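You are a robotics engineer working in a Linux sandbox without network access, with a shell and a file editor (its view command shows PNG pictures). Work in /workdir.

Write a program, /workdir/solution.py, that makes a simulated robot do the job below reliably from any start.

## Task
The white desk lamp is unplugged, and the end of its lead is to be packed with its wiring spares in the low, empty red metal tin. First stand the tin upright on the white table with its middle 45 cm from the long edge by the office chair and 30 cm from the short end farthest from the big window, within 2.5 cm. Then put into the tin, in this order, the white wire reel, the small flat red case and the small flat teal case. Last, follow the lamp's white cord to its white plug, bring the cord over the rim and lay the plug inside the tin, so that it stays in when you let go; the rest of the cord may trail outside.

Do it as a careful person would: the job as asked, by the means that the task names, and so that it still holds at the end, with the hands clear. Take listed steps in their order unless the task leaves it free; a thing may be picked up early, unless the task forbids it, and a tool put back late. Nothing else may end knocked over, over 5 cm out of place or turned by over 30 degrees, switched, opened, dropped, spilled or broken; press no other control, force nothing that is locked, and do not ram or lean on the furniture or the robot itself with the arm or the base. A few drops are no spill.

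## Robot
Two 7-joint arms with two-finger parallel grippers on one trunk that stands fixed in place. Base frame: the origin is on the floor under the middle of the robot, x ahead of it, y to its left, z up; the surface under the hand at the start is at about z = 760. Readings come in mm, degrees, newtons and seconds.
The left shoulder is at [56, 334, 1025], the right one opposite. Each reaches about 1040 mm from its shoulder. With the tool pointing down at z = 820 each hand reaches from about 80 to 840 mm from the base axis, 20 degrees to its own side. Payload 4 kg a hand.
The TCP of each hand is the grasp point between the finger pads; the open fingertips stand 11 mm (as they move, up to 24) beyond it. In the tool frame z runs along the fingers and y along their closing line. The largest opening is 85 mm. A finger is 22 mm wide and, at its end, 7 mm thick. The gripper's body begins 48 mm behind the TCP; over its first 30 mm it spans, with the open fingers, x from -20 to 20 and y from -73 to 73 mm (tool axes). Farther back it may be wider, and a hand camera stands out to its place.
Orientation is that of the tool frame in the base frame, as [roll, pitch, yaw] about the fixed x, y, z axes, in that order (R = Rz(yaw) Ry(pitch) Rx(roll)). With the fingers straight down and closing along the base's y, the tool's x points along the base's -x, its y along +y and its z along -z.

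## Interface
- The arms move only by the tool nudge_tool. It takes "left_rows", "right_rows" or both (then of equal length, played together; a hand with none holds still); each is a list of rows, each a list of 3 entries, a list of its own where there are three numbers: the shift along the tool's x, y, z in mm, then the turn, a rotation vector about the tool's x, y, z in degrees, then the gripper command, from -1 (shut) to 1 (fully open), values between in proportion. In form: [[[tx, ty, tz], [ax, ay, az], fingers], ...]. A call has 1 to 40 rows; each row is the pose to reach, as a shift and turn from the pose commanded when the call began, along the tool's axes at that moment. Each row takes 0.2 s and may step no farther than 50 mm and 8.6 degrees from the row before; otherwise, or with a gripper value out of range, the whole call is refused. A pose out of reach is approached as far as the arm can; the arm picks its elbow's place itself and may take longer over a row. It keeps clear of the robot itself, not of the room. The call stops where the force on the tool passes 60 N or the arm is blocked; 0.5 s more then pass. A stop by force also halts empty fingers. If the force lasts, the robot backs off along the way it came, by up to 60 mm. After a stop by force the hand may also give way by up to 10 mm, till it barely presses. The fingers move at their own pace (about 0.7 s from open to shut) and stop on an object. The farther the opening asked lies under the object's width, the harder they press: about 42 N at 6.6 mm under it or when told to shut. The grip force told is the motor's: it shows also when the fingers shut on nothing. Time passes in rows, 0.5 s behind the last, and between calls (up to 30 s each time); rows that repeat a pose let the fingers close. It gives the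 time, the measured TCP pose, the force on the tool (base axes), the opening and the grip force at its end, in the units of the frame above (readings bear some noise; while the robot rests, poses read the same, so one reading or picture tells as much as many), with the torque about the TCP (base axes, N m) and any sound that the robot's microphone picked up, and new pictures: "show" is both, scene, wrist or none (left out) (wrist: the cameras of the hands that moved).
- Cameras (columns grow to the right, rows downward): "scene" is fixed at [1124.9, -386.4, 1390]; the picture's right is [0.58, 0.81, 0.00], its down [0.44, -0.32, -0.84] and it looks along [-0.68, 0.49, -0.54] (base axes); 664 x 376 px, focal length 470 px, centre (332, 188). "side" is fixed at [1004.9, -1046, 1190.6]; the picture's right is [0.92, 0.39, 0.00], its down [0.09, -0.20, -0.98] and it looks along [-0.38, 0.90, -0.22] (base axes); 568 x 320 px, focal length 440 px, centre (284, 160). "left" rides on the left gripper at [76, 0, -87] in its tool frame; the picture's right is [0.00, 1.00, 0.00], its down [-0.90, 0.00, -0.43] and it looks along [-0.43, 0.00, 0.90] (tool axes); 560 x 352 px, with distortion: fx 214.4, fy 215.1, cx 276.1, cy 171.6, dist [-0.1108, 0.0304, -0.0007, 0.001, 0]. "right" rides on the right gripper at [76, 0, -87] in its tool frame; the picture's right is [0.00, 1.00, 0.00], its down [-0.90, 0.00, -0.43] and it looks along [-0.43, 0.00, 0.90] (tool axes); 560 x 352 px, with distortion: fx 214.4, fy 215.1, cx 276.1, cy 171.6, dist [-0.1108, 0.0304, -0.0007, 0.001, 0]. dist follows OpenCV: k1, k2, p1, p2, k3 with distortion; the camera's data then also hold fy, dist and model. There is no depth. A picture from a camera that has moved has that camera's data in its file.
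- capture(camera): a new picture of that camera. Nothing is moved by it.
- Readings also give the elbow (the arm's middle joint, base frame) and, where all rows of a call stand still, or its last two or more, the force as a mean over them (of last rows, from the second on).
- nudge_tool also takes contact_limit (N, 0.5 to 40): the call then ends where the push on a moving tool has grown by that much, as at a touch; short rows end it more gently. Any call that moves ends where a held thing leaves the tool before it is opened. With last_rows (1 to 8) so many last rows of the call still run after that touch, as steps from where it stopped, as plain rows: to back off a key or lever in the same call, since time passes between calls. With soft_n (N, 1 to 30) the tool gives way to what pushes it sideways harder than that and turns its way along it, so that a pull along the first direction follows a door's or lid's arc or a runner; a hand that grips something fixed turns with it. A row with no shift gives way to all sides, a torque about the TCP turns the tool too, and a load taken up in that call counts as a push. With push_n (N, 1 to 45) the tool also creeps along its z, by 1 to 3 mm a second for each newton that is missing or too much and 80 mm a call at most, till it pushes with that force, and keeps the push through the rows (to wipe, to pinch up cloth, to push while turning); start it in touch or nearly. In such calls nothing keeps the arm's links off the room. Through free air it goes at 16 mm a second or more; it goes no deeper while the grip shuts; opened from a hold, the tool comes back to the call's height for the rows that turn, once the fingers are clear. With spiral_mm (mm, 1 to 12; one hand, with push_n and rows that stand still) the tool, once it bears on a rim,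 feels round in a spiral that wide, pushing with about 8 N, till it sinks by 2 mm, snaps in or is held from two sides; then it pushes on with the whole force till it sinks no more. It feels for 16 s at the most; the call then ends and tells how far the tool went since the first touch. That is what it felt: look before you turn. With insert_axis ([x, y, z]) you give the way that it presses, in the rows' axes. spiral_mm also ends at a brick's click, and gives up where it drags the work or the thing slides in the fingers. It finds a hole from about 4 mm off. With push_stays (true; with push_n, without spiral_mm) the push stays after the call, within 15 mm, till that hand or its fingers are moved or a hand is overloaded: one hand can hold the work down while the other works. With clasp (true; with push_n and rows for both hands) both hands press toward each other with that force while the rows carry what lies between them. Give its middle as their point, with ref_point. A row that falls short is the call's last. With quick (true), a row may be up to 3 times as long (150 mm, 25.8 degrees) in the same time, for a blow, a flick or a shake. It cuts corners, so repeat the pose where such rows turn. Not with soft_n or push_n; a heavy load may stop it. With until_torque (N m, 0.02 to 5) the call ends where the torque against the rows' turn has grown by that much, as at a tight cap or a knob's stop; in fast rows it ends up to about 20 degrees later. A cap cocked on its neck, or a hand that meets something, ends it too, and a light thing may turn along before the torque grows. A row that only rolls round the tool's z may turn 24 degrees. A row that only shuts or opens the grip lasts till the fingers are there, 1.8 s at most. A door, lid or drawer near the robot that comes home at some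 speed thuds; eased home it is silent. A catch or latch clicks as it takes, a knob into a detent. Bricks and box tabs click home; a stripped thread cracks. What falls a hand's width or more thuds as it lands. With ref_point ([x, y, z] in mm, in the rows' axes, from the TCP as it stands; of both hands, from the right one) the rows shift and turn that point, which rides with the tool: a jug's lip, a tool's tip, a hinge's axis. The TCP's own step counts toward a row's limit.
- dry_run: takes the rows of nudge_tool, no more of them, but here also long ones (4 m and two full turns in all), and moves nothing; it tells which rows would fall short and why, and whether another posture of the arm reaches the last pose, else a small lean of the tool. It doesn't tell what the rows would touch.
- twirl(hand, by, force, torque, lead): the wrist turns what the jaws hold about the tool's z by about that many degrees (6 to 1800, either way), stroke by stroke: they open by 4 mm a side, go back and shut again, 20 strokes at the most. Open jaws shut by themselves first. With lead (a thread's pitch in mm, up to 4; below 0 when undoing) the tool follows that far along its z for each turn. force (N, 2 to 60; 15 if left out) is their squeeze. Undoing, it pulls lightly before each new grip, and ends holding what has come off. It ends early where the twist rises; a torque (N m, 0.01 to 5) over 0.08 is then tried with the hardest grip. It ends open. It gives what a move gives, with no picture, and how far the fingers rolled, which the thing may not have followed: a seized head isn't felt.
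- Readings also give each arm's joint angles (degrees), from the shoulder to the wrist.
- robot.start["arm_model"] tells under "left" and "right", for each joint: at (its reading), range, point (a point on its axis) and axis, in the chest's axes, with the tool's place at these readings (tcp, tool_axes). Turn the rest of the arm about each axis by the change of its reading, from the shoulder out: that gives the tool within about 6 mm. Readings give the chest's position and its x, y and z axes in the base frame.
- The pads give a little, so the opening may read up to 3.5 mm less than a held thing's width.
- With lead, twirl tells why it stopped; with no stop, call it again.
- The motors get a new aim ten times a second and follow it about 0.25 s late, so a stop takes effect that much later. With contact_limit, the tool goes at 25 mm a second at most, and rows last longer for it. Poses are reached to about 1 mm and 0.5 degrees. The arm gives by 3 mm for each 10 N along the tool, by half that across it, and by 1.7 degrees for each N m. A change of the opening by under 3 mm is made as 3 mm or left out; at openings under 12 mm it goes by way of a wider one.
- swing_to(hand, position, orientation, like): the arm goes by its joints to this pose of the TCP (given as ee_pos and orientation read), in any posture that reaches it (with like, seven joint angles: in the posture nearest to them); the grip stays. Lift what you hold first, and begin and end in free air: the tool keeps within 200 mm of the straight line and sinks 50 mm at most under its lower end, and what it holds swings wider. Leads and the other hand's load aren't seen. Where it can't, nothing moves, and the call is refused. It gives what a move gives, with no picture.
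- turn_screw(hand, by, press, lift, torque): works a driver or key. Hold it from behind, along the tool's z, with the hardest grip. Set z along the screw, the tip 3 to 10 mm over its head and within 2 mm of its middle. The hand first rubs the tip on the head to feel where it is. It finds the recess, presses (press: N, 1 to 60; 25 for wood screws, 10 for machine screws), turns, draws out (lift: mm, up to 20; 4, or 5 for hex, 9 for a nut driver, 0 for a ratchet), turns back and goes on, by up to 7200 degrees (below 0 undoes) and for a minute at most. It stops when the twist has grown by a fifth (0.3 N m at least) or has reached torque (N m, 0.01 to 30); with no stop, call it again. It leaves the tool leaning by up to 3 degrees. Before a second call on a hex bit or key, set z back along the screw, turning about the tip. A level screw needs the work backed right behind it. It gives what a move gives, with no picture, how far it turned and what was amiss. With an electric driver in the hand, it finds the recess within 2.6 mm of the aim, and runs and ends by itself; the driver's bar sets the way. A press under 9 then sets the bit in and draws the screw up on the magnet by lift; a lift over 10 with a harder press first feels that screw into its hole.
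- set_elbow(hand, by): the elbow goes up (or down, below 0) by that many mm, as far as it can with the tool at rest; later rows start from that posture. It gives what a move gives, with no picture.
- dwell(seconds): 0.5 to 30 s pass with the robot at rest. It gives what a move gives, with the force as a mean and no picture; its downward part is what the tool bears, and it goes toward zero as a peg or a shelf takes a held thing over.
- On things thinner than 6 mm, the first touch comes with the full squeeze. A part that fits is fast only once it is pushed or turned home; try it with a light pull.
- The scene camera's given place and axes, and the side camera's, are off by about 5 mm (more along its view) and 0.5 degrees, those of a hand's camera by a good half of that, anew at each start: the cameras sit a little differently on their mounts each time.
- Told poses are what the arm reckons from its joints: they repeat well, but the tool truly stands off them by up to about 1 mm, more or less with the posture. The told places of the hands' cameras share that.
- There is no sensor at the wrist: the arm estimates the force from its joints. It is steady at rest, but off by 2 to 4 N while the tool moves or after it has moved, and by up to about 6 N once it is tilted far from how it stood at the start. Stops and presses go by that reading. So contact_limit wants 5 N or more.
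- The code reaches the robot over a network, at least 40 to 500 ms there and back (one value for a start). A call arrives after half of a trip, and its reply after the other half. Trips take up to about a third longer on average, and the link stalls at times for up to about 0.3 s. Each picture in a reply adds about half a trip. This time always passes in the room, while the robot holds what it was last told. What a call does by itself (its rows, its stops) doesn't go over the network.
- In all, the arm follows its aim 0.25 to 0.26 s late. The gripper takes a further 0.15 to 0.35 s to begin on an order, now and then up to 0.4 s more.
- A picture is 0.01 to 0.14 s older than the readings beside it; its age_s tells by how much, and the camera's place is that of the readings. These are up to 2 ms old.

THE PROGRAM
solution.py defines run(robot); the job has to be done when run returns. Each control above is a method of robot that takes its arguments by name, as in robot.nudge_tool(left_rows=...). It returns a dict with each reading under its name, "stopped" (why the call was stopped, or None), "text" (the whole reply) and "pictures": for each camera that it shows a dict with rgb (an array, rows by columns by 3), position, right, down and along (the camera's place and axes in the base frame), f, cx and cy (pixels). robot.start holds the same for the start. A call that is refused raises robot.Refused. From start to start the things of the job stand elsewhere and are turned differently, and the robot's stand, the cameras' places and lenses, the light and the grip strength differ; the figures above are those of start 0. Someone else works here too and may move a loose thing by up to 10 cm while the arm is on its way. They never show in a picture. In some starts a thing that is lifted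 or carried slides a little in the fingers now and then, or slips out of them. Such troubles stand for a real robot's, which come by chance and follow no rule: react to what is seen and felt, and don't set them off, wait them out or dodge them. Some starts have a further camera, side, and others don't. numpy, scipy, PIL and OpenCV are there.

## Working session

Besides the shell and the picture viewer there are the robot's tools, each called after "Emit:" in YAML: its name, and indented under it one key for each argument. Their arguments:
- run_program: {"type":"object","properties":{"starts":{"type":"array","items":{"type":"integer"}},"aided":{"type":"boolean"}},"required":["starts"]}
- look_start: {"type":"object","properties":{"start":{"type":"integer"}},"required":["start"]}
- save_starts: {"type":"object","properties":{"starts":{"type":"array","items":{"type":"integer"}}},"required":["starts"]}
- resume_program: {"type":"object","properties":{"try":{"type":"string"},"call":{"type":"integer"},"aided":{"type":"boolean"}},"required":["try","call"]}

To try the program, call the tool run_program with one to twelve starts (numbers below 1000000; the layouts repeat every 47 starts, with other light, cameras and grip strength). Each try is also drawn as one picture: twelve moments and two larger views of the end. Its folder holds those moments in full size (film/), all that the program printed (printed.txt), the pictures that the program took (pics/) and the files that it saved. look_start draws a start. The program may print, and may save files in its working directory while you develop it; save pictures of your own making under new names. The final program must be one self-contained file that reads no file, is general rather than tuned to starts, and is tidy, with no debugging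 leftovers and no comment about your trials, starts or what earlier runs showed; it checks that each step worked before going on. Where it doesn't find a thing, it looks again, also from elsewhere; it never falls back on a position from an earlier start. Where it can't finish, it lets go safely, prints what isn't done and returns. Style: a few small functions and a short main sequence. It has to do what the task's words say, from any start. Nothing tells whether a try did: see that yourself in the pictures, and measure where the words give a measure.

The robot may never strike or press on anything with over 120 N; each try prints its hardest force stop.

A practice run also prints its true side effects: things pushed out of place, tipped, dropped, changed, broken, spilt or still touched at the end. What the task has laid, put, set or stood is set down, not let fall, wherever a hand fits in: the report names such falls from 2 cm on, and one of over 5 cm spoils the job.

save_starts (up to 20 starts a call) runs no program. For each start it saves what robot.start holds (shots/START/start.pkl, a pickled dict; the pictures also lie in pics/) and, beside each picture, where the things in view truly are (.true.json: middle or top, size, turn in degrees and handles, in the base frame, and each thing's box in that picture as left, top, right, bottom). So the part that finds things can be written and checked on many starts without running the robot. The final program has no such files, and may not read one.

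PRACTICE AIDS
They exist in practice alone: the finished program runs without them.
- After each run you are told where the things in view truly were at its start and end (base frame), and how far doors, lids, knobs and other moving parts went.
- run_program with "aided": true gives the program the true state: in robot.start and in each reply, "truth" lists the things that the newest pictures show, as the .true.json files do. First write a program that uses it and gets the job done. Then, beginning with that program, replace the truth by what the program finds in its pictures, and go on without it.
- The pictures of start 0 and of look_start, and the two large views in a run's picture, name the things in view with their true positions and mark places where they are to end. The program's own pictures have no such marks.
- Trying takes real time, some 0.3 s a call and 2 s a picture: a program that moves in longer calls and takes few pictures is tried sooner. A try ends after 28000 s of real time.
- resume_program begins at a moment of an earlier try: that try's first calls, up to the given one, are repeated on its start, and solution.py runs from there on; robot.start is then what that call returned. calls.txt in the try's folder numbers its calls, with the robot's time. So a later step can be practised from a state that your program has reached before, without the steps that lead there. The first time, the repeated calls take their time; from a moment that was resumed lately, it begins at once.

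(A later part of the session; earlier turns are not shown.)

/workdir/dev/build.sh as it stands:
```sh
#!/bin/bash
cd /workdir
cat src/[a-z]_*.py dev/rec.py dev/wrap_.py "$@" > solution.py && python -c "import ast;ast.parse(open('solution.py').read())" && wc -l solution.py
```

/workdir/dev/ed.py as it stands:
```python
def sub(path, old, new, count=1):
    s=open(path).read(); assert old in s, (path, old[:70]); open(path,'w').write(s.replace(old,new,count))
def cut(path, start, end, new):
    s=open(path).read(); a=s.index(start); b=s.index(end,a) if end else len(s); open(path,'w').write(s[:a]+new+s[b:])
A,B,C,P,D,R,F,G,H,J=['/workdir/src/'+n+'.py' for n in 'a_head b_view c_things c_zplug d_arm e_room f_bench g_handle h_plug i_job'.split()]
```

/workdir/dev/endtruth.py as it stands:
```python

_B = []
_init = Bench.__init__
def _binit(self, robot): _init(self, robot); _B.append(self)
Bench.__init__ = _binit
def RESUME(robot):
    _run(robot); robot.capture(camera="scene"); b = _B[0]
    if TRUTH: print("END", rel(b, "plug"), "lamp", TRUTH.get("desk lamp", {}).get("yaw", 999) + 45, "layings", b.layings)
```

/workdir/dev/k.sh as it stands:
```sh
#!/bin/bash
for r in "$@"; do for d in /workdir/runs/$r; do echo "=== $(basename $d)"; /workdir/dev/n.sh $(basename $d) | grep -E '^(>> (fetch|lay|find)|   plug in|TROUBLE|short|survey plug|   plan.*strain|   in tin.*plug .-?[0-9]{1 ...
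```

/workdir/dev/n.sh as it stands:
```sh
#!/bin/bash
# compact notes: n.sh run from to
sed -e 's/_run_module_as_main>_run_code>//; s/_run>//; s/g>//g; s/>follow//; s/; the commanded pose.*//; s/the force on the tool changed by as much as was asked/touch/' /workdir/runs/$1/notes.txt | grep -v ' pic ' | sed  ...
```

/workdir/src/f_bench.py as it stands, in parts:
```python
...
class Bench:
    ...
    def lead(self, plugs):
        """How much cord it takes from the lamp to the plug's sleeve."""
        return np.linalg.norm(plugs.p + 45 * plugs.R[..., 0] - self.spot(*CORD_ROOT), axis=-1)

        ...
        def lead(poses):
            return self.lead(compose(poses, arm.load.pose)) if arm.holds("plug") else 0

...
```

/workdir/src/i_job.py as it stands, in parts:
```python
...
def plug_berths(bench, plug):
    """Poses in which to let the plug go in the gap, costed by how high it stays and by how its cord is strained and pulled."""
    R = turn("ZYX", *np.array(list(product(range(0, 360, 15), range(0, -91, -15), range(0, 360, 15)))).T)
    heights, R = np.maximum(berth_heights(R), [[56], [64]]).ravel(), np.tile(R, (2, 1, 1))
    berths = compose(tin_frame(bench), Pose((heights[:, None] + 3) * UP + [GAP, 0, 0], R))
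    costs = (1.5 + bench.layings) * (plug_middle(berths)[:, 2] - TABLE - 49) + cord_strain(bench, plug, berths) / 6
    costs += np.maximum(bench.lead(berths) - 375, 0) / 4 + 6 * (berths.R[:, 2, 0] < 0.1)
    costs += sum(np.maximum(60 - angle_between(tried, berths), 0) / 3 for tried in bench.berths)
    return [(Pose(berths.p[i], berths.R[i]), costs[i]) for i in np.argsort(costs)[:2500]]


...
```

View /workdir/tmp/a.png

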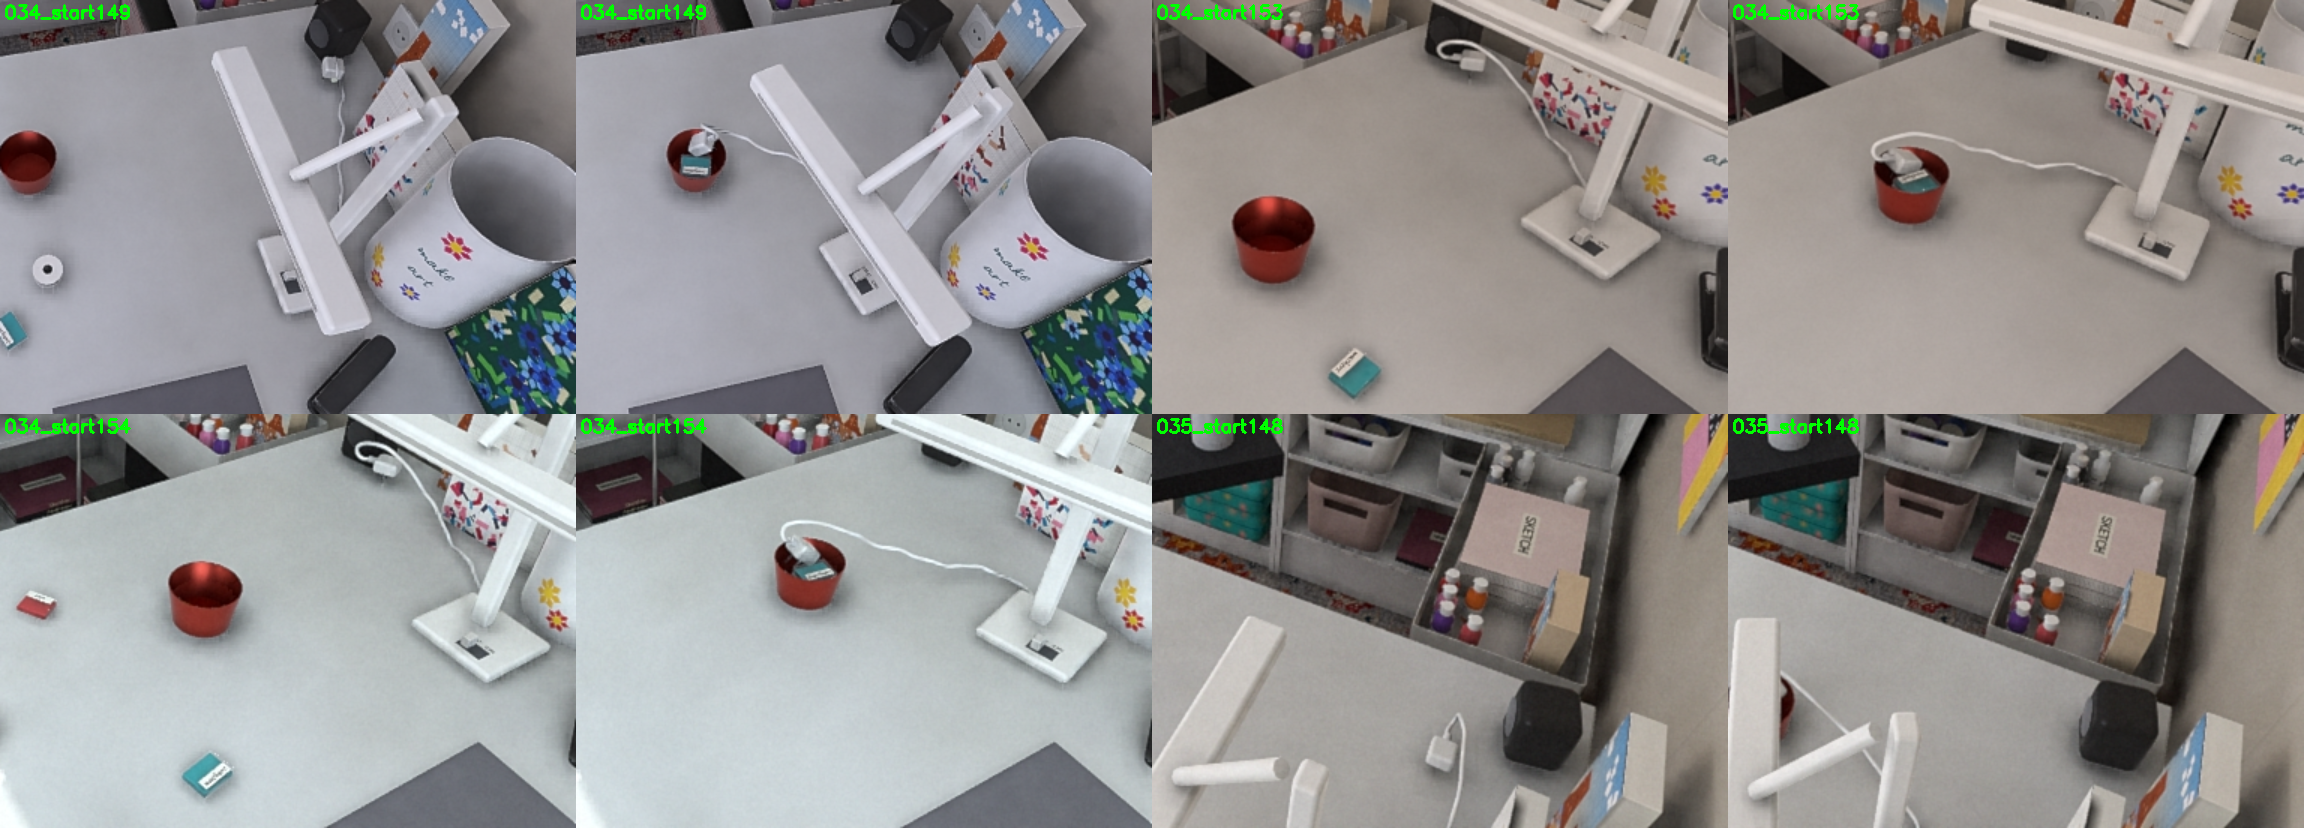

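```bash
cd /workdir/dev; python - <<'E'
from ed import *
sub(J,"np.maximum(bench.lead(berths) - 375, 0) / 4 + 6","np.maximum(bench.lead(berths) - 375, 0) / 2.5 + 6")
E
./build.sh dev/endtruth.py; rm -rf bak/src_033; cp -r ../src bak/src_036
```

```text
1478 solution.py
```

Emit:
run_program:
  starts: [195,160,161,162,163,164,165,166,167,168,169,170]
  aided: true

```text
start 195: the program ran to its end; ended at 648 s after 324 calls; force stops 0; side effects: none; picture: runs/036_start195/film.png
truly, at the start (base frame, mm): scrap tin middle [350.0, -46.0, 790.0], turned 5.0 degrees; art table top top [1082.0, -473.0, 760.0], turned -45.0 degrees; wire reel middle [721.0, -114.0, 770.0], turned 37.0 degrees; clip case middle [612.0, -141.0, 767.0], turned -63.0 degrees; washer case middle [600.0, -33.0, 767.0], turned 80.0 degrees; desk lamp plug middle [925.0, 390.0, 781.0], turned -135.0 degrees
truly, at the end (base frame, mm): scrap tin middle [749.0, 73.0, 790.0], turned 52.0 degrees; wire reel middle [757.0, 63.0, 774.0], turned 13.0 degrees; clip case middle [757.0, 63.0, 791.0], turned -145.0 degrees; washer case middle [758.0, 61.0, 805.0], turned 34.0 degrees; desk lamp plug middle [695.0, 74.0, 819.0], turned -26.0 degrees; desk lamp cord middle [746.0, 96.0, 805.0]
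truly, parts that move: desk lamp head turns from 0 (shut) to 70 (open) degrees: -0 at the start, -0 to -0 on the way, -0 at the end; desk lamp switch slides from 0 (shut) to 16 (open) mm: 0 at the start, 0 to 0 on the way, 0 at the end; stapler arm turns from 0 (shut) to 9 (open) degrees: -0 at the start, -0 to -0 on the way, -0 at the end
Trouble in laying the plug into the tin: the plug doesn't lie down in the tin.
Trouble in laying the plug into the tin: the grip on the plug is 0 mm wide.
Trouble in laying the plug into the tin: the grip on the plug is 0 mm wide.
Trouble in laying the plug into the tin: the grip on the plug is 0 mm wide.
Trouble in laying the plug into the tin: the grip on the plug is 0 mm wide.
Trouble in laying the plug into the tin: row 1 steps farther than a row can; nothing moved.
Trouble in laying the plug into the tin: the grip on the plug is 0 mm wide.
Trouble in laying the plug into the tin: row 1 steps farther than a row can; nothing moved.
Not done: laying the plug into the tin, and what follows it.
END plug [-31, -44, 59] t46 lamp 67.0 layings 1

start 160: the program ran to its end; ended at 347 s after 197 calls; force stops 0; side effects: none; picture: runs/036_start160/film.png
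truly, at the start (base frame, mm): scrap tin middle [543.0, 238.0, 790.0], turned -49.0 degrees; art table top top [1153.0, -403.0, 760.0], turned -45.0 degrees; wire reel middle [496.0, -66.0, 770.0], turned 28.0 degrees; clip case middle [726.0, -3.0, 767.0], turned -5.0 degrees; washer case middle [874.0, -212.0, 767.0], turned -5.0 degrees; desk lamp plug middle [737.0, 82.0, 781.0], turned 123.0 degrees
truly, at the end (base frame, mm): scrap tin middle [822.0, 141.0, 790.0], turned -48.0 degrees; art table top top [1153.0, -403.0, 760.0], turned -45.0 degrees; wire reel middle [832.0, 131.0, 774.0], turned 16.0 degrees; clip case middle [830.0, 132.0, 791.0], turned 42.0 degrees; washer case middle [833.0, 130.0, 805.0], turned 43.0 degrees; desk lamp plug middle [806.0, 152.0, 810.0], turned 53.0 degrees
truly, parts that move: desk lamp head turns from 0 (shut) to 70 (open) degrees: -0 at the start, -0 to -0 on the way, -0 at the end; desk lamp switch slides from 0 (shut) to 16 (open) mm: 0 at the start, 0 to 0 on the way, 0 at the end
Trouble in standing the tin at its place: the tin isn't as it was last seen.
Trouble in standing the tin at its place: the tin isn't as it was last seen.
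The tin stands at its place, packed.
END plug [-19, -5, 50] t14 lamp 0.0 layings 1

start 161: the program ran to its end; ended at 603 s after 286 calls; force stops 0; side effects: none; picture: runs/036_start161/film.png
truly, at the start (base frame, mm): scrap tin middle [547.0, 182.0, 790.0], turned -79.0 degrees; art table top top [1117.0, -438.0, 760.0], turned -45.0 degrees; wire reel middle [543.0, -165.0, 770.0], turned 0.0 degrees; clip case middle [359.0, 41.0, 767.0], turned 42.0 degrees; washer case middle [882.0, -150.0, 767.0], turned -26.0 degrees; desk lamp plug middle [1005.0, 493.0, 781.0], turned 170.0 degrees; thread spool middle [750.0, -354.0, 782.0], turned -45.0 degrees
truly, at the end (base frame, mm): scrap tin middle [781.0, 110.0, 790.0], turned -41.0 degrees; art table top top [1117.0, -438.0, 760.0], turned -45.0 degrees; wire reel middle [792.0, 109.0, 774.0], turned 29.0 degrees; clip case middle [788.0, 108.0, 791.0], turned 64.0 degrees; washer case middle [797.0, 107.0, 805.0], turned 80.0 degrees; desk lamp plug middle [762.0, 124.0, 812.0], turned 170.0 degrees
truly, parts that move: desk lamp head turns from 0 (shut) to 70 (open) degrees: -0 at the start, -0 to -0 on the way, -0 at the end; desk lamp switch slides from 0 (shut) to 16 (open) mm: 0 at the start, 0 to 0 on the way, -0 at the end; stapler arm turns from 0 (shut) to 9 (open) degrees: -0 at the start, -0 to -0 on the way, -0 at the end
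Trouble in laying the plug into the tin: the plug doesn't lie down in the tin.
Trouble in laying the plug into the tin: the plug doesn't lie down in the tin.
The tin stands at its place, packed.
END plug [-23, -6, 52] t31 lamp 0.0 layings 3

start 162: the program ran to its end; ended at 426 s after 208 calls; force stops 0; side effects: none; picture: runs/036_start162/film.png
truly, at the start (base frame, mm): scrap tin middle [378.0, 57.0, 790.0], turned -48.0 degrees; wire reel middle [779.0, -37.0, 770.0], turned 13.0 degrees; clip case middle [587.0, 188.0, 767.0], turned 100.0 degrees; washer case middle [626.0, -205.0, 767.0], turned 58.0 degrees; desk lamp plug middle [1013.0, 498.0, 780.0], turned 143.0 degrees
truly, at the end (base frame, mm): scrap tin middle [793.0, 112.0, 790.0], turned -18.0 degrees; art table top top [1117.0, -438.0, 760.0], turned -45.0 degrees; wire reel middle [804.0, 104.0, 774.0], turned 4.0 degrees; clip case middle [805.0, 104.0, 791.0], turned 59.0 degrees; washer case middle [807.0, 104.0, 805.0], turned 61.0 degrees; desk lamp plug middle [778.0, 127.0, 815.0], turned 136.0 degrees
truly, parts that move: desk lamp head turns from 0 (shut) to 70 (open) degrees: -0 at the start, -0 to -0 on the way, -0 at the end; desk lamp switch slides from 0 (shut) to 16 (open) mm: 0 at the start, 0 to 0 on the way, -0 at the end
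Trouble in laying the plug into the tin: the tin isn't as it was last seen.
The tin stands at its place, packed.
END plug [-21, -3, 55] t21 lamp 0.0 layings 1

start 163: the program ran to its end; ended at 346 s after 163 calls; force stops 0; side effects: none; picture: runs/036_start163/film.png
truly, at the start (base frame, mm): scrap tin middle [588.0, -90.0, 790.0], turned 48.0 degrees; art table top top [1153.0, -403.0, 760.0], turned -45.0 degrees; wire reel middle [482.0, 101.0, 770.0], turned -30.0 degrees; clip case middle [555.0, 216.0, 767.0], turned -164.0 degrees; washer case middle [743.0, -202.0, 767.0], turned -109.0 degrees; desk lamp plug middle [901.0, 82.0, 780.0], turned -127.0 degrees
truly, at the end (base frame, mm): scrap tin middle [817.0, 137.0, 790.0], turned 76.0 degrees; art table top top [1153.0, -403.0, 760.0], turned -45.0 degrees; wire reel middle [826.0, 126.0, 774.0], turned -95.0 degrees; clip case middle [825.0, 127.0, 791.0], turned -139.0 degrees; washer case middle [826.0, 125.0, 805.0], turned -139.0 degrees; desk lamp plug middle [803.0, 148.0, 817.0], turned -168.0 degrees
truly, parts that move: desk lamp head turns from 0 (shut) to 70 (open) degrees: -0 at the start, -0 to -0 on the way, -0 at the end; desk lamp switch slides from 0 (shut) to 16 (open) mm: 0 at the start, 0 to 0 on the way, 0 at the end; stapler arm turns from 0 (shut) to 9 (open) degrees: -0 at the start, -0 to -0 on the way, -0 at the end
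The tin stands at its place, packed.
END plug [-17, -3, 57] t14 lamp 3.0 layings 1

start 164: the program ran to its end; ended at 299 s after 161 calls; force stops 0; side effects: none; picture: runs/036_start164/film.png
truly, at the start (base frame, mm): scrap tin middle [573.0, 144.0, 790.0], turned -51.0 degrees; art table top top [1117.0, -367.0, 760.0], turned -45.0 degrees; wire reel middle [460.0, 59.0, 770.0], turned -160.0 degrees; clip case middle [554.0, -118.0, 767.0], turned -33.0 degrees; washer case middle [827.0, 40.0, 767.0], turned 82.0 degrees; desk lamp plug middle [1027.0, 489.0, 779.0], turned -133.0 degrees
truly, at the end (base frame, mm): scrap tin middle [785.0, 180.0, 790.0], turned -51.0 degrees; art table top top [1117.0, -367.0, 760.0], turned -45.0 degrees; wire reel middle [794.0, 170.0, 774.0], turned -177.0 degrees; clip case middle [794.0, 171.0, 791.0], turned 43.0 degrees; washer case middle [794.0, 167.0, 805.0], turned 32.0 degrees; desk lamp plug middle [776.0, 204.0, 814.0], turned -148.0 degrees
truly, parts that move: desk lamp head turns from 0 (shut) to 70 (open) degrees: -0 at the start, -0 to -0 on the way, -0 at the end; desk lamp switch slides from 0 (shut) to 16 (open) mm: 0 at the start, 0 to 0 on the way, 0 at the end; stapler arm turns from 0 (shut) to 9 (open) degrees: -0 at the start, -0 to -0 on the way, -0 at the end
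The tin stands at its place, packed.
END plug [-24, 10, 54] t29 lamp 0.0 layings 1

start 165: the program ran to its end; ended at 314 s after 167 calls; force stops 0; side effects: none; picture: runs/036_start165/film.png
truly, at the start (base frame, mm): scrap tin middle [537.0, 190.0, 790.0], turned 46.0 degrees; art table top top [1153.0, -403.0, 760.0], turned -45.0 degrees; wire reel middle [682.0, -164.0, 770.0], turned 48.0 degrees; clip case middle [450.0, -57.0, 767.0], turned 28.0 degrees; washer case middle [793.0, -45.0, 767.0], turned -151.0 degrees; desk lamp plug middle [1034.0, 521.0, 780.0], turned -135.0 degrees
truly, at the end (base frame, mm): scrap tin middle [824.0, 150.0, 790.0], turned 43.0 degrees; art table top top [1153.0, -403.0, 760.0], turned -45.0 degrees; wire reel middle [833.0, 141.0, 774.0], turned 45.0 degrees; clip case middle [833.0, 141.0, 791.0], turned 41.0 degrees; washer case middle [835.0, 138.0, 805.0], turned -137.0 degrees; desk lamp plug middle [818.0, 169.0, 812.0], turned 15.0 degrees
truly, parts that move: desk lamp head turns from 0 (shut) to 70 (open) degrees: -0 at the start, -0 to -0 on the way, -0 at the end; desk lamp switch slides from 0 (shut) to 16 (open) mm: 0 at the start, 0 to 0 on the way, 0 at the end
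The tin stands at its place, packed.
END plug [-18, 8, 52] t8 lamp 0.0 layings 1

start 166: the program ran to its end; ended at 350 s after 195 calls; force stops 0; side effects: none; picture: runs/036_start166/film.png
truly, at the start (base frame, mm): scrap tin middle [585.0, 170.0, 790.0], turned -61.0 degrees; art table top top [1153.0, -473.0, 760.0], turned -45.0 degrees; wire reel middle [825.0, -75.0, 770.0], turned -70.0 degrees; clip case middle [571.0, -8.0, 767.0], turned -93.0 degrees; washer case middle [897.0, -249.0, 767.0], turned -42.0 degrees; desk lamp plug middle [934.0, 5.0, 780.0], turned 36.0 degrees; thread spool middle [785.0, -389.0, 782.0], turned -45.0 degrees
truly, at the end (base frame, mm): scrap tin middle [819.0, 69.0, 790.0], turned -61.0 degrees; art table top top [1153.0, -473.0, 760.0], turned -45.0 degrees; wire reel middle [827.0, 59.0, 774.0], turned -95.0 degrees; clip case middle [826.0, 60.0, 791.0], turned -148.0 degrees; washer case middle [827.0, 57.0, 805.0], turned -149.0 degrees; desk lamp plug middle [814.0, 85.0, 811.0], turned 46.0 degrees
truly, parts that move: desk lamp head turns from 0 (shut) to 70 (open) degrees: -0 at the start, -0 to -0 on the way, -0 at the end; desk lamp switch slides from 0 (shut) to 16 (open) mm: 0 at the start, 0 to 0 on the way, 0 at the end; stapler arm turns from 0 (shut) to 9 (open) degrees: -0 at the start, -0 to -0 on the way, -0 at the end
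Trouble in putting the red case into the tin: the red case left the fingers.
The tin stands at its place, packed.
END plug [-16, 5, 51] t13 lamp 0.0 layings 1

start 167: the program ran to its end; ended at 315 s after 177 calls; force stops 0; side effects: none; picture: runs/036_start167/film.png
truly, at the start (base frame, mm): scrap tin middle [573.0, 61.0, 790.0], turned -81.0 degrees; art table top top [1153.0, -473.0, 760.0], turned -45.0 degrees; wire reel middle [544.0, -180.0, 770.0], turned 52.0 degrees; clip case middle [498.0, -76.0, 767.0], turned -26.0 degrees; washer case middle [879.0, -92.0, 767.0], turned 88.0 degrees; desk lamp plug middle [835.0, 215.0, 779.0], turned 163.0 degrees
truly, at the end (base frame, mm): scrap tin middle [812.0, 75.0, 790.0], turned -72.0 degrees; art table top top [1153.0, -473.0, 760.0], turned -45.0 degrees; wire reel middle [820.0, 67.0, 774.0], turned 39.0 degrees; clip case middle [819.0, 64.0, 791.0], turned 29.0 degrees; washer case middle [820.0, 62.0, 805.0], turned 28.0 degrees; desk lamp plug middle [804.0, 91.0, 814.0], turned 177.0 degrees
truly, parts that move: desk lamp head turns from 0 (shut) to 70 (open) degrees: -0 at the start, -0 to -0 on the way, -0 at the end; desk lamp switch slides from 0 (shut) to 16 (open) mm: 0 at the start, 0 to 0 on the way, 0 at the end
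Trouble in laying the plug into the tin: the tin isn't as it was last seen.
The tin stands at its place, packed.
END plug [-18, 3, 54] t3 lamp 0.0 layings 1

start 168: the program ran to its end; ended at 379 s after 216 calls; force stops 0; side effects: none; picture: runs/036_start168/film.png
truly, at the start (base frame, mm): scrap tin middle [538.0, 76.0, 790.0], turned 180.0 degrees; art table top top [1082.0, -403.0, 760.0], turned -45.0 degrees; wire reel middle [593.0, -261.0, 770.0], turned -9.0 degrees; clip case middle [675.0, -13.0, 767.0], turned -164.0 degrees; washer case middle [832.0, -151.0, 767.0], turned -143.0 degrees; desk lamp plug middle [890.0, 147.0, 779.0], turned -136.0 degrees
truly, at the end (base frame, mm): scrap tin middle [744.0, 142.0, 790.0], turned -164.0 degrees; art table top top [1082.0, -403.0, 760.0], turned -45.0 degrees; wire reel middle [751.0, 132.0, 774.0], turned -31.0 degrees; clip case middle [752.0, 131.0, 791.0], turned -140.0 degrees; washer case middle [753.0, 129.0, 805.0], turned -141.0 degrees; desk lamp plug middle [732.0, 164.0, 812.0], turned -145.0 degrees
truly, parts that move: desk lamp head turns from 0 (shut) to 70 (open) degrees: -0 at the start, -0 to -0 on the way, -0 at the end; desk lamp switch slides from 0 (shut) to 16 (open) mm: 0 at the start, 0 to 0 on the way, 0 at the end; stapler arm turns from 0 (shut) to 9 (open) degrees: -0 at the start, -0 to -0 on the way, -0 at the end
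Trouble in putting the reel into the tin: the reel left the fingers.
Trouble in putting the teal case into the tin: the teal case left the fingers.
The tin stands at its place, packed.
END plug [-25, 5, 52] t27 lamp 19.0 layings 1

start 169: the program ran to its end; ended at 313 s after 189 calls; force stops 0; side effects: none; picture: runs/036_start169/film.png
truly, at the start (base frame, mm): scrap tin middle [513.0, 191.0, 790.0], turned -43.0 degrees; art table top top [1082.0, -473.0, 760.0], turned -45.0 degrees; wire reel middle [513.0, -184.0, 770.0], turned 156.0 degrees; clip case middle [556.0, 57.0, 767.0], turned -54.0 degrees; washer case middle [533.0, -264.0, 767.0], turned -121.0 degrees; desk lamp plug middle [667.0, 191.0, 781.0], turned 63.0 degrees
truly, at the end (base frame, mm): scrap tin middle [745.0, 76.0, 790.0], turned -45.0 degrees; art table top top [1082.0, -473.0, 760.0], turned -45.0 degrees; wire reel middle [753.0, 63.0, 774.0], turned 148.0 degrees; clip case middle [753.0, 65.0, 791.0], turned -145.0 degrees; washer case middle [755.0, 63.0, 805.0], turned -143.0 degrees; desk lamp plug middle [729.0, 87.0, 810.0], turned 50.0 degrees
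truly, parts that move: desk lamp head turns from 0 (shut) to 70 (open) degrees: -0 at the start, -0 to -0 on the way, -0 at the end; desk lamp switch slides from 0 (shut) to 16 (open) mm: 0 at the start, 0 to 0 on the way, 0 at the end
Trouble in putting the teal case into the tin: the teal case left the fingers.
The tin stands at its place, packed.
END plug [-18, -7, 50] t14 lamp 0.0 layings 1

start 170: the program ran to its end; ended at 425 s after 245 calls; force stops 0; side effects: none; picture: runs/036_start170/film.png
truly, at the start (base frame, mm): scrap tin middle [832.0, 122.0, 790.0], turned 7.0 degrees; art table top top [1117.0, -367.0, 760.0], turned -45.0 degrees; wire reel middle [811.0, -118.0, 770.0], turned 13.0 degrees; clip case middle [562.0, -68.0, 767.0], turned -164.0 degrees; washer case middle [780.0, -48.0, 767.0], turned 132.0 degrees; desk lamp plug middle [1004.0, 563.0, 781.0], turned -123.0 degrees
truly, at the end (base frame, mm): scrap tin middle [789.0, 178.0, 790.0], turned -6.0 degrees; art table top top [1117.0, -367.0, 760.0], turned -45.0 degrees; wire reel middle [798.0, 168.0, 774.0], turned -70.0 degrees; clip case middle [797.0, 168.0, 791.0], turned -136.0 degrees; washer case middle [800.0, 166.0, 805.0], turned -136.0 degrees; desk lamp plug middle [777.0, 194.0, 815.0], turned -52.0 degrees
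truly, parts that move: desk lamp head turns from 0 (shut) to 70 (open) degrees: -0 at the start, -0 to -0 on the way, -0 at the end; desk lamp switch slides from 0 (shut) to 16 (open) mm: 0 at the start, 0 to 0 on the way, 0 at the end; stapler arm turns from 0 (shut) to 9 (open) degrees: -0 at the start, -0 to -0 on the way, -0 at the end
Trouble in standing the tin at its place: the tin left the fingers.
Trouble in putting the reel into the tin: the reel left the fingers.
Trouble in laying the plug into the tin: the grip on the plug is 0 mm wide.
The tin stands at its place, packed.
END plug [-20, 2, 55] t22 lamp 19.0 layings 1
```

```bash
cd /workdir; ls; ls dev; wc -l src/*; dev/k.sh '036*195' | cut -c1-220 | head -80
```

```text
dev
pics
runs
shots
solution.py
src
start0
tmp
bak
build.sh
cam_.py
close.pkl
clr.py
common.py
data.py
ed.py
endtruth.py
ex1.py
ex2.py
ex3.py
far.pkl
final.sh
fits.pkl
fits2.pkl
flip.py
intin.pkl
k.sh
kin.py
lampwatch.py
last.py
lay.py
lib0.py
mk_far.py
mk_tin.py
mkfits.py
n.sh
p.sh
pd.py
pics.py
plug.py
rec.py
res1.py
res2.py
res3.py
res4.py
res5.py
res6.py
res_lib.py
show.py
show1.py
show2.py
show3.py
show4.py
sol.py
t1.py
t10.py
t11.py
t12.py
t13.py
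t14.py
t15.py
t16.py
t17.py
t18.py
t19.py
t2.py
t20.py
t21.py
t22.py
t23.py
t24.py
t25.py
t26.py
t27.py
t3.py
t30.py
t31.py
t32.py
t33.py
t34.py
t35.py
t4.py
t40.py
t5.py
t50.py
t51.py
t52.py
t53.py
t6.py
t7.py
t8.py
t9.py
t_.py
table.py
tr.py
trace_old.py
wrap_.py
   95 src/a_head.py
   99 src/b_view.py
   90 src/c_things.py
  180 src/c_zplug.py
  148 src/d_arm.py
   52 src/e_room.py
  151 src/f_bench.py
  136 src/g_handle.py
  175 src/h_plug.py
  268 src/i_job.py
 1394 total
=== 036_start195
survey plug [203.  800.2  31.2] 249.2
short 0.3
short 0.5
short 1.4
>> lay_plug
   plan ('left', 60, 15.4, [283.0, 455.0, 60.0], 'mark', -31.6) side askew 8 tip 0,9 tilt 44 lean 1 twist 42 gap 14 BERTH yaw 180 dip 15 roll -0 tilt 21 lean 0 twist 36 strain 78
short 18.1 predicted 56.9
   plug in tin [-70.3  -7.5  57.8] body [-67.6  -6.   66.7] cord [-0.1  1.  -0.1] top [0.3 0.2 0.9] 48.1
TROUBLE the plug doesn't lie down in the tin
>> lay_plug
   in tin: reel [12, 0, 14] t0 red case [12, 0, 31] t0 teal case [15, 1, 45] t0 plug [-54, 6, 67] t32 tin-goal [ 2.6 -2. ] tilt 0
   plug in tin [-50.5 -24.6  16.8] body [-47.6 -26.8  25.6] cord [ 0.6 -0.7 -0.4] top [ 0.3 -0.2  0.9] 54.3
>> find_plug
   plan ('left', 30, 14.1, [284.0, 456.0, 61.0], 'mark', -63.6) sleeve askew 0 tip 34,12 tilt 53 lean 52 twist 61 gap 30 BERTH yaw 45 dip 30 roll 120 tilt 42 lean 0 twist 9 strain 61
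>> fetch_plug
   plan ('left', 60, 18.0, [199.0, 629.0, 22.0], 'mark', -59.8) end askew 0 tip 5,-8 tilt 52 lean -1 twist 39 gap 30 strain 20
TROUBLE the grip on the plug is 0 mm wide
>> lay_plug
   plan ('left', 30, 13.3, [284.0, 456.0, 61.0], 'mark', -56.4) sleeve askew 0 tip 35,10 tilt 51 lean 47 twist 61 gap 30 BERTH yaw 45 dip 30 roll 120 tilt 30 lean 0 twist 9 strain 54
>> fetch_plug
   plan ('left', 66, 21.1, [199.0, 629.0, 21.0], 'mark', -63.3) end askew 0 tip 5,-8 tilt 51 lean -8 twist 32 gap 23 strain 3
TROUBLE the grip on the plug is 0 mm wide
>> lay_plug
   plan ('left', 30, 14.1, [284.0, 456.0, 61.0], 'mark', -57.2) sleeve askew 0 tip 34,12 tilt 44 lean 43 twist 59 gap 25 BERTH yaw 45 dip 30 roll 120 tilt 42 lean 0 twist 9 strain 55
>> fetch_plug
   plan ('left', 60, 12.7, [209.0, 610.0, 21.0], 'mark', -59.2) end askew 0 tip 5,-4 tilt 55 lean 0 twist 37 gap 30 strain 17
TROUBLE the grip on the plug is 0 mm wide
>> lay_plug
   plan ('left', 60, 6.7, [284.0, 456.0, 59.0], 'mark', -34.0) side askew 8 tip 15,9 tilt 53 lean 17 twist 4 gap 30 BERTH yaw -0 dip 75 roll 180 tilt 39 lean 0 twist 36 strain 27
>> fetch_plug
   plan ('left', 66, 8.8, [199.0, 629.0, 24.0], 'mark', -48.0) side askew 0 tip 0,4 tilt 50 lean 6 twist 7 gap 30 strain 9
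TROUBLE the grip on the plug is 0 mm wide
>> lay_plug
   plan ('left', 30, 13.3, [284.0, 456.0, 61.0], 'mark', -60.4) sleeve askew 0 tip 35,10 tilt 54 lean 54 twist 57 gap 26 BERTH yaw 45 dip 30 roll 120 tilt 30 lean 0 twist 9 strain 62
>> fetch_plug
   plan ('left', 60, 15.2, [209.0, 610.0, 24.0], 'mark', -51.6) end askew 0 tip -15,9 tilt 42 lean -1 twist 33 gap 26 strain 8
TROUBLE row 1 steps farther than a row can; nothing moved
>> lay_plug
   plan ('left', 30, 12.0, [284.0, 456.0, 59.0], 'mark', -50.0) sleeve askew 0 tip 32,-4 tilt 42 lean 39 twist 65 gap 25 BERTH yaw 45 dip 60 roll 135 tilt 37 lean -7 twist 17 strain 52
>> fetch_plug
   plan ('left', 30, 12.0, [199.0, 629.0, 27.0], 'mark', -63.6) sleeve askew 0 tip 32,-4 tilt 42 lean 39 twist 65 gap 25 strain 0
TROUBLE the grip on the plug is 0 mm wide
>> lay_plug
   plan ('left', 30, 14.1, [284.0, 456.0, 61.0], 'mark', -59.5) sleeve askew 0 tip 34,12 tilt 48 lean 47 twist 64 gap 22 BERTH yaw 45 dip 30 roll 120 tilt 42 lean 0 twist 9 strain 60
>> fetch_plug
   plan ('left', 60, 19.5, [199.0, 629.0, 21.0], 'mark', -58.4) end askew 0 tip 5,-8 tilt 47 lean 2 twist 31 gap 30 strain 24
TROUBLE row 1 steps farther than a row can; nothing moved
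```

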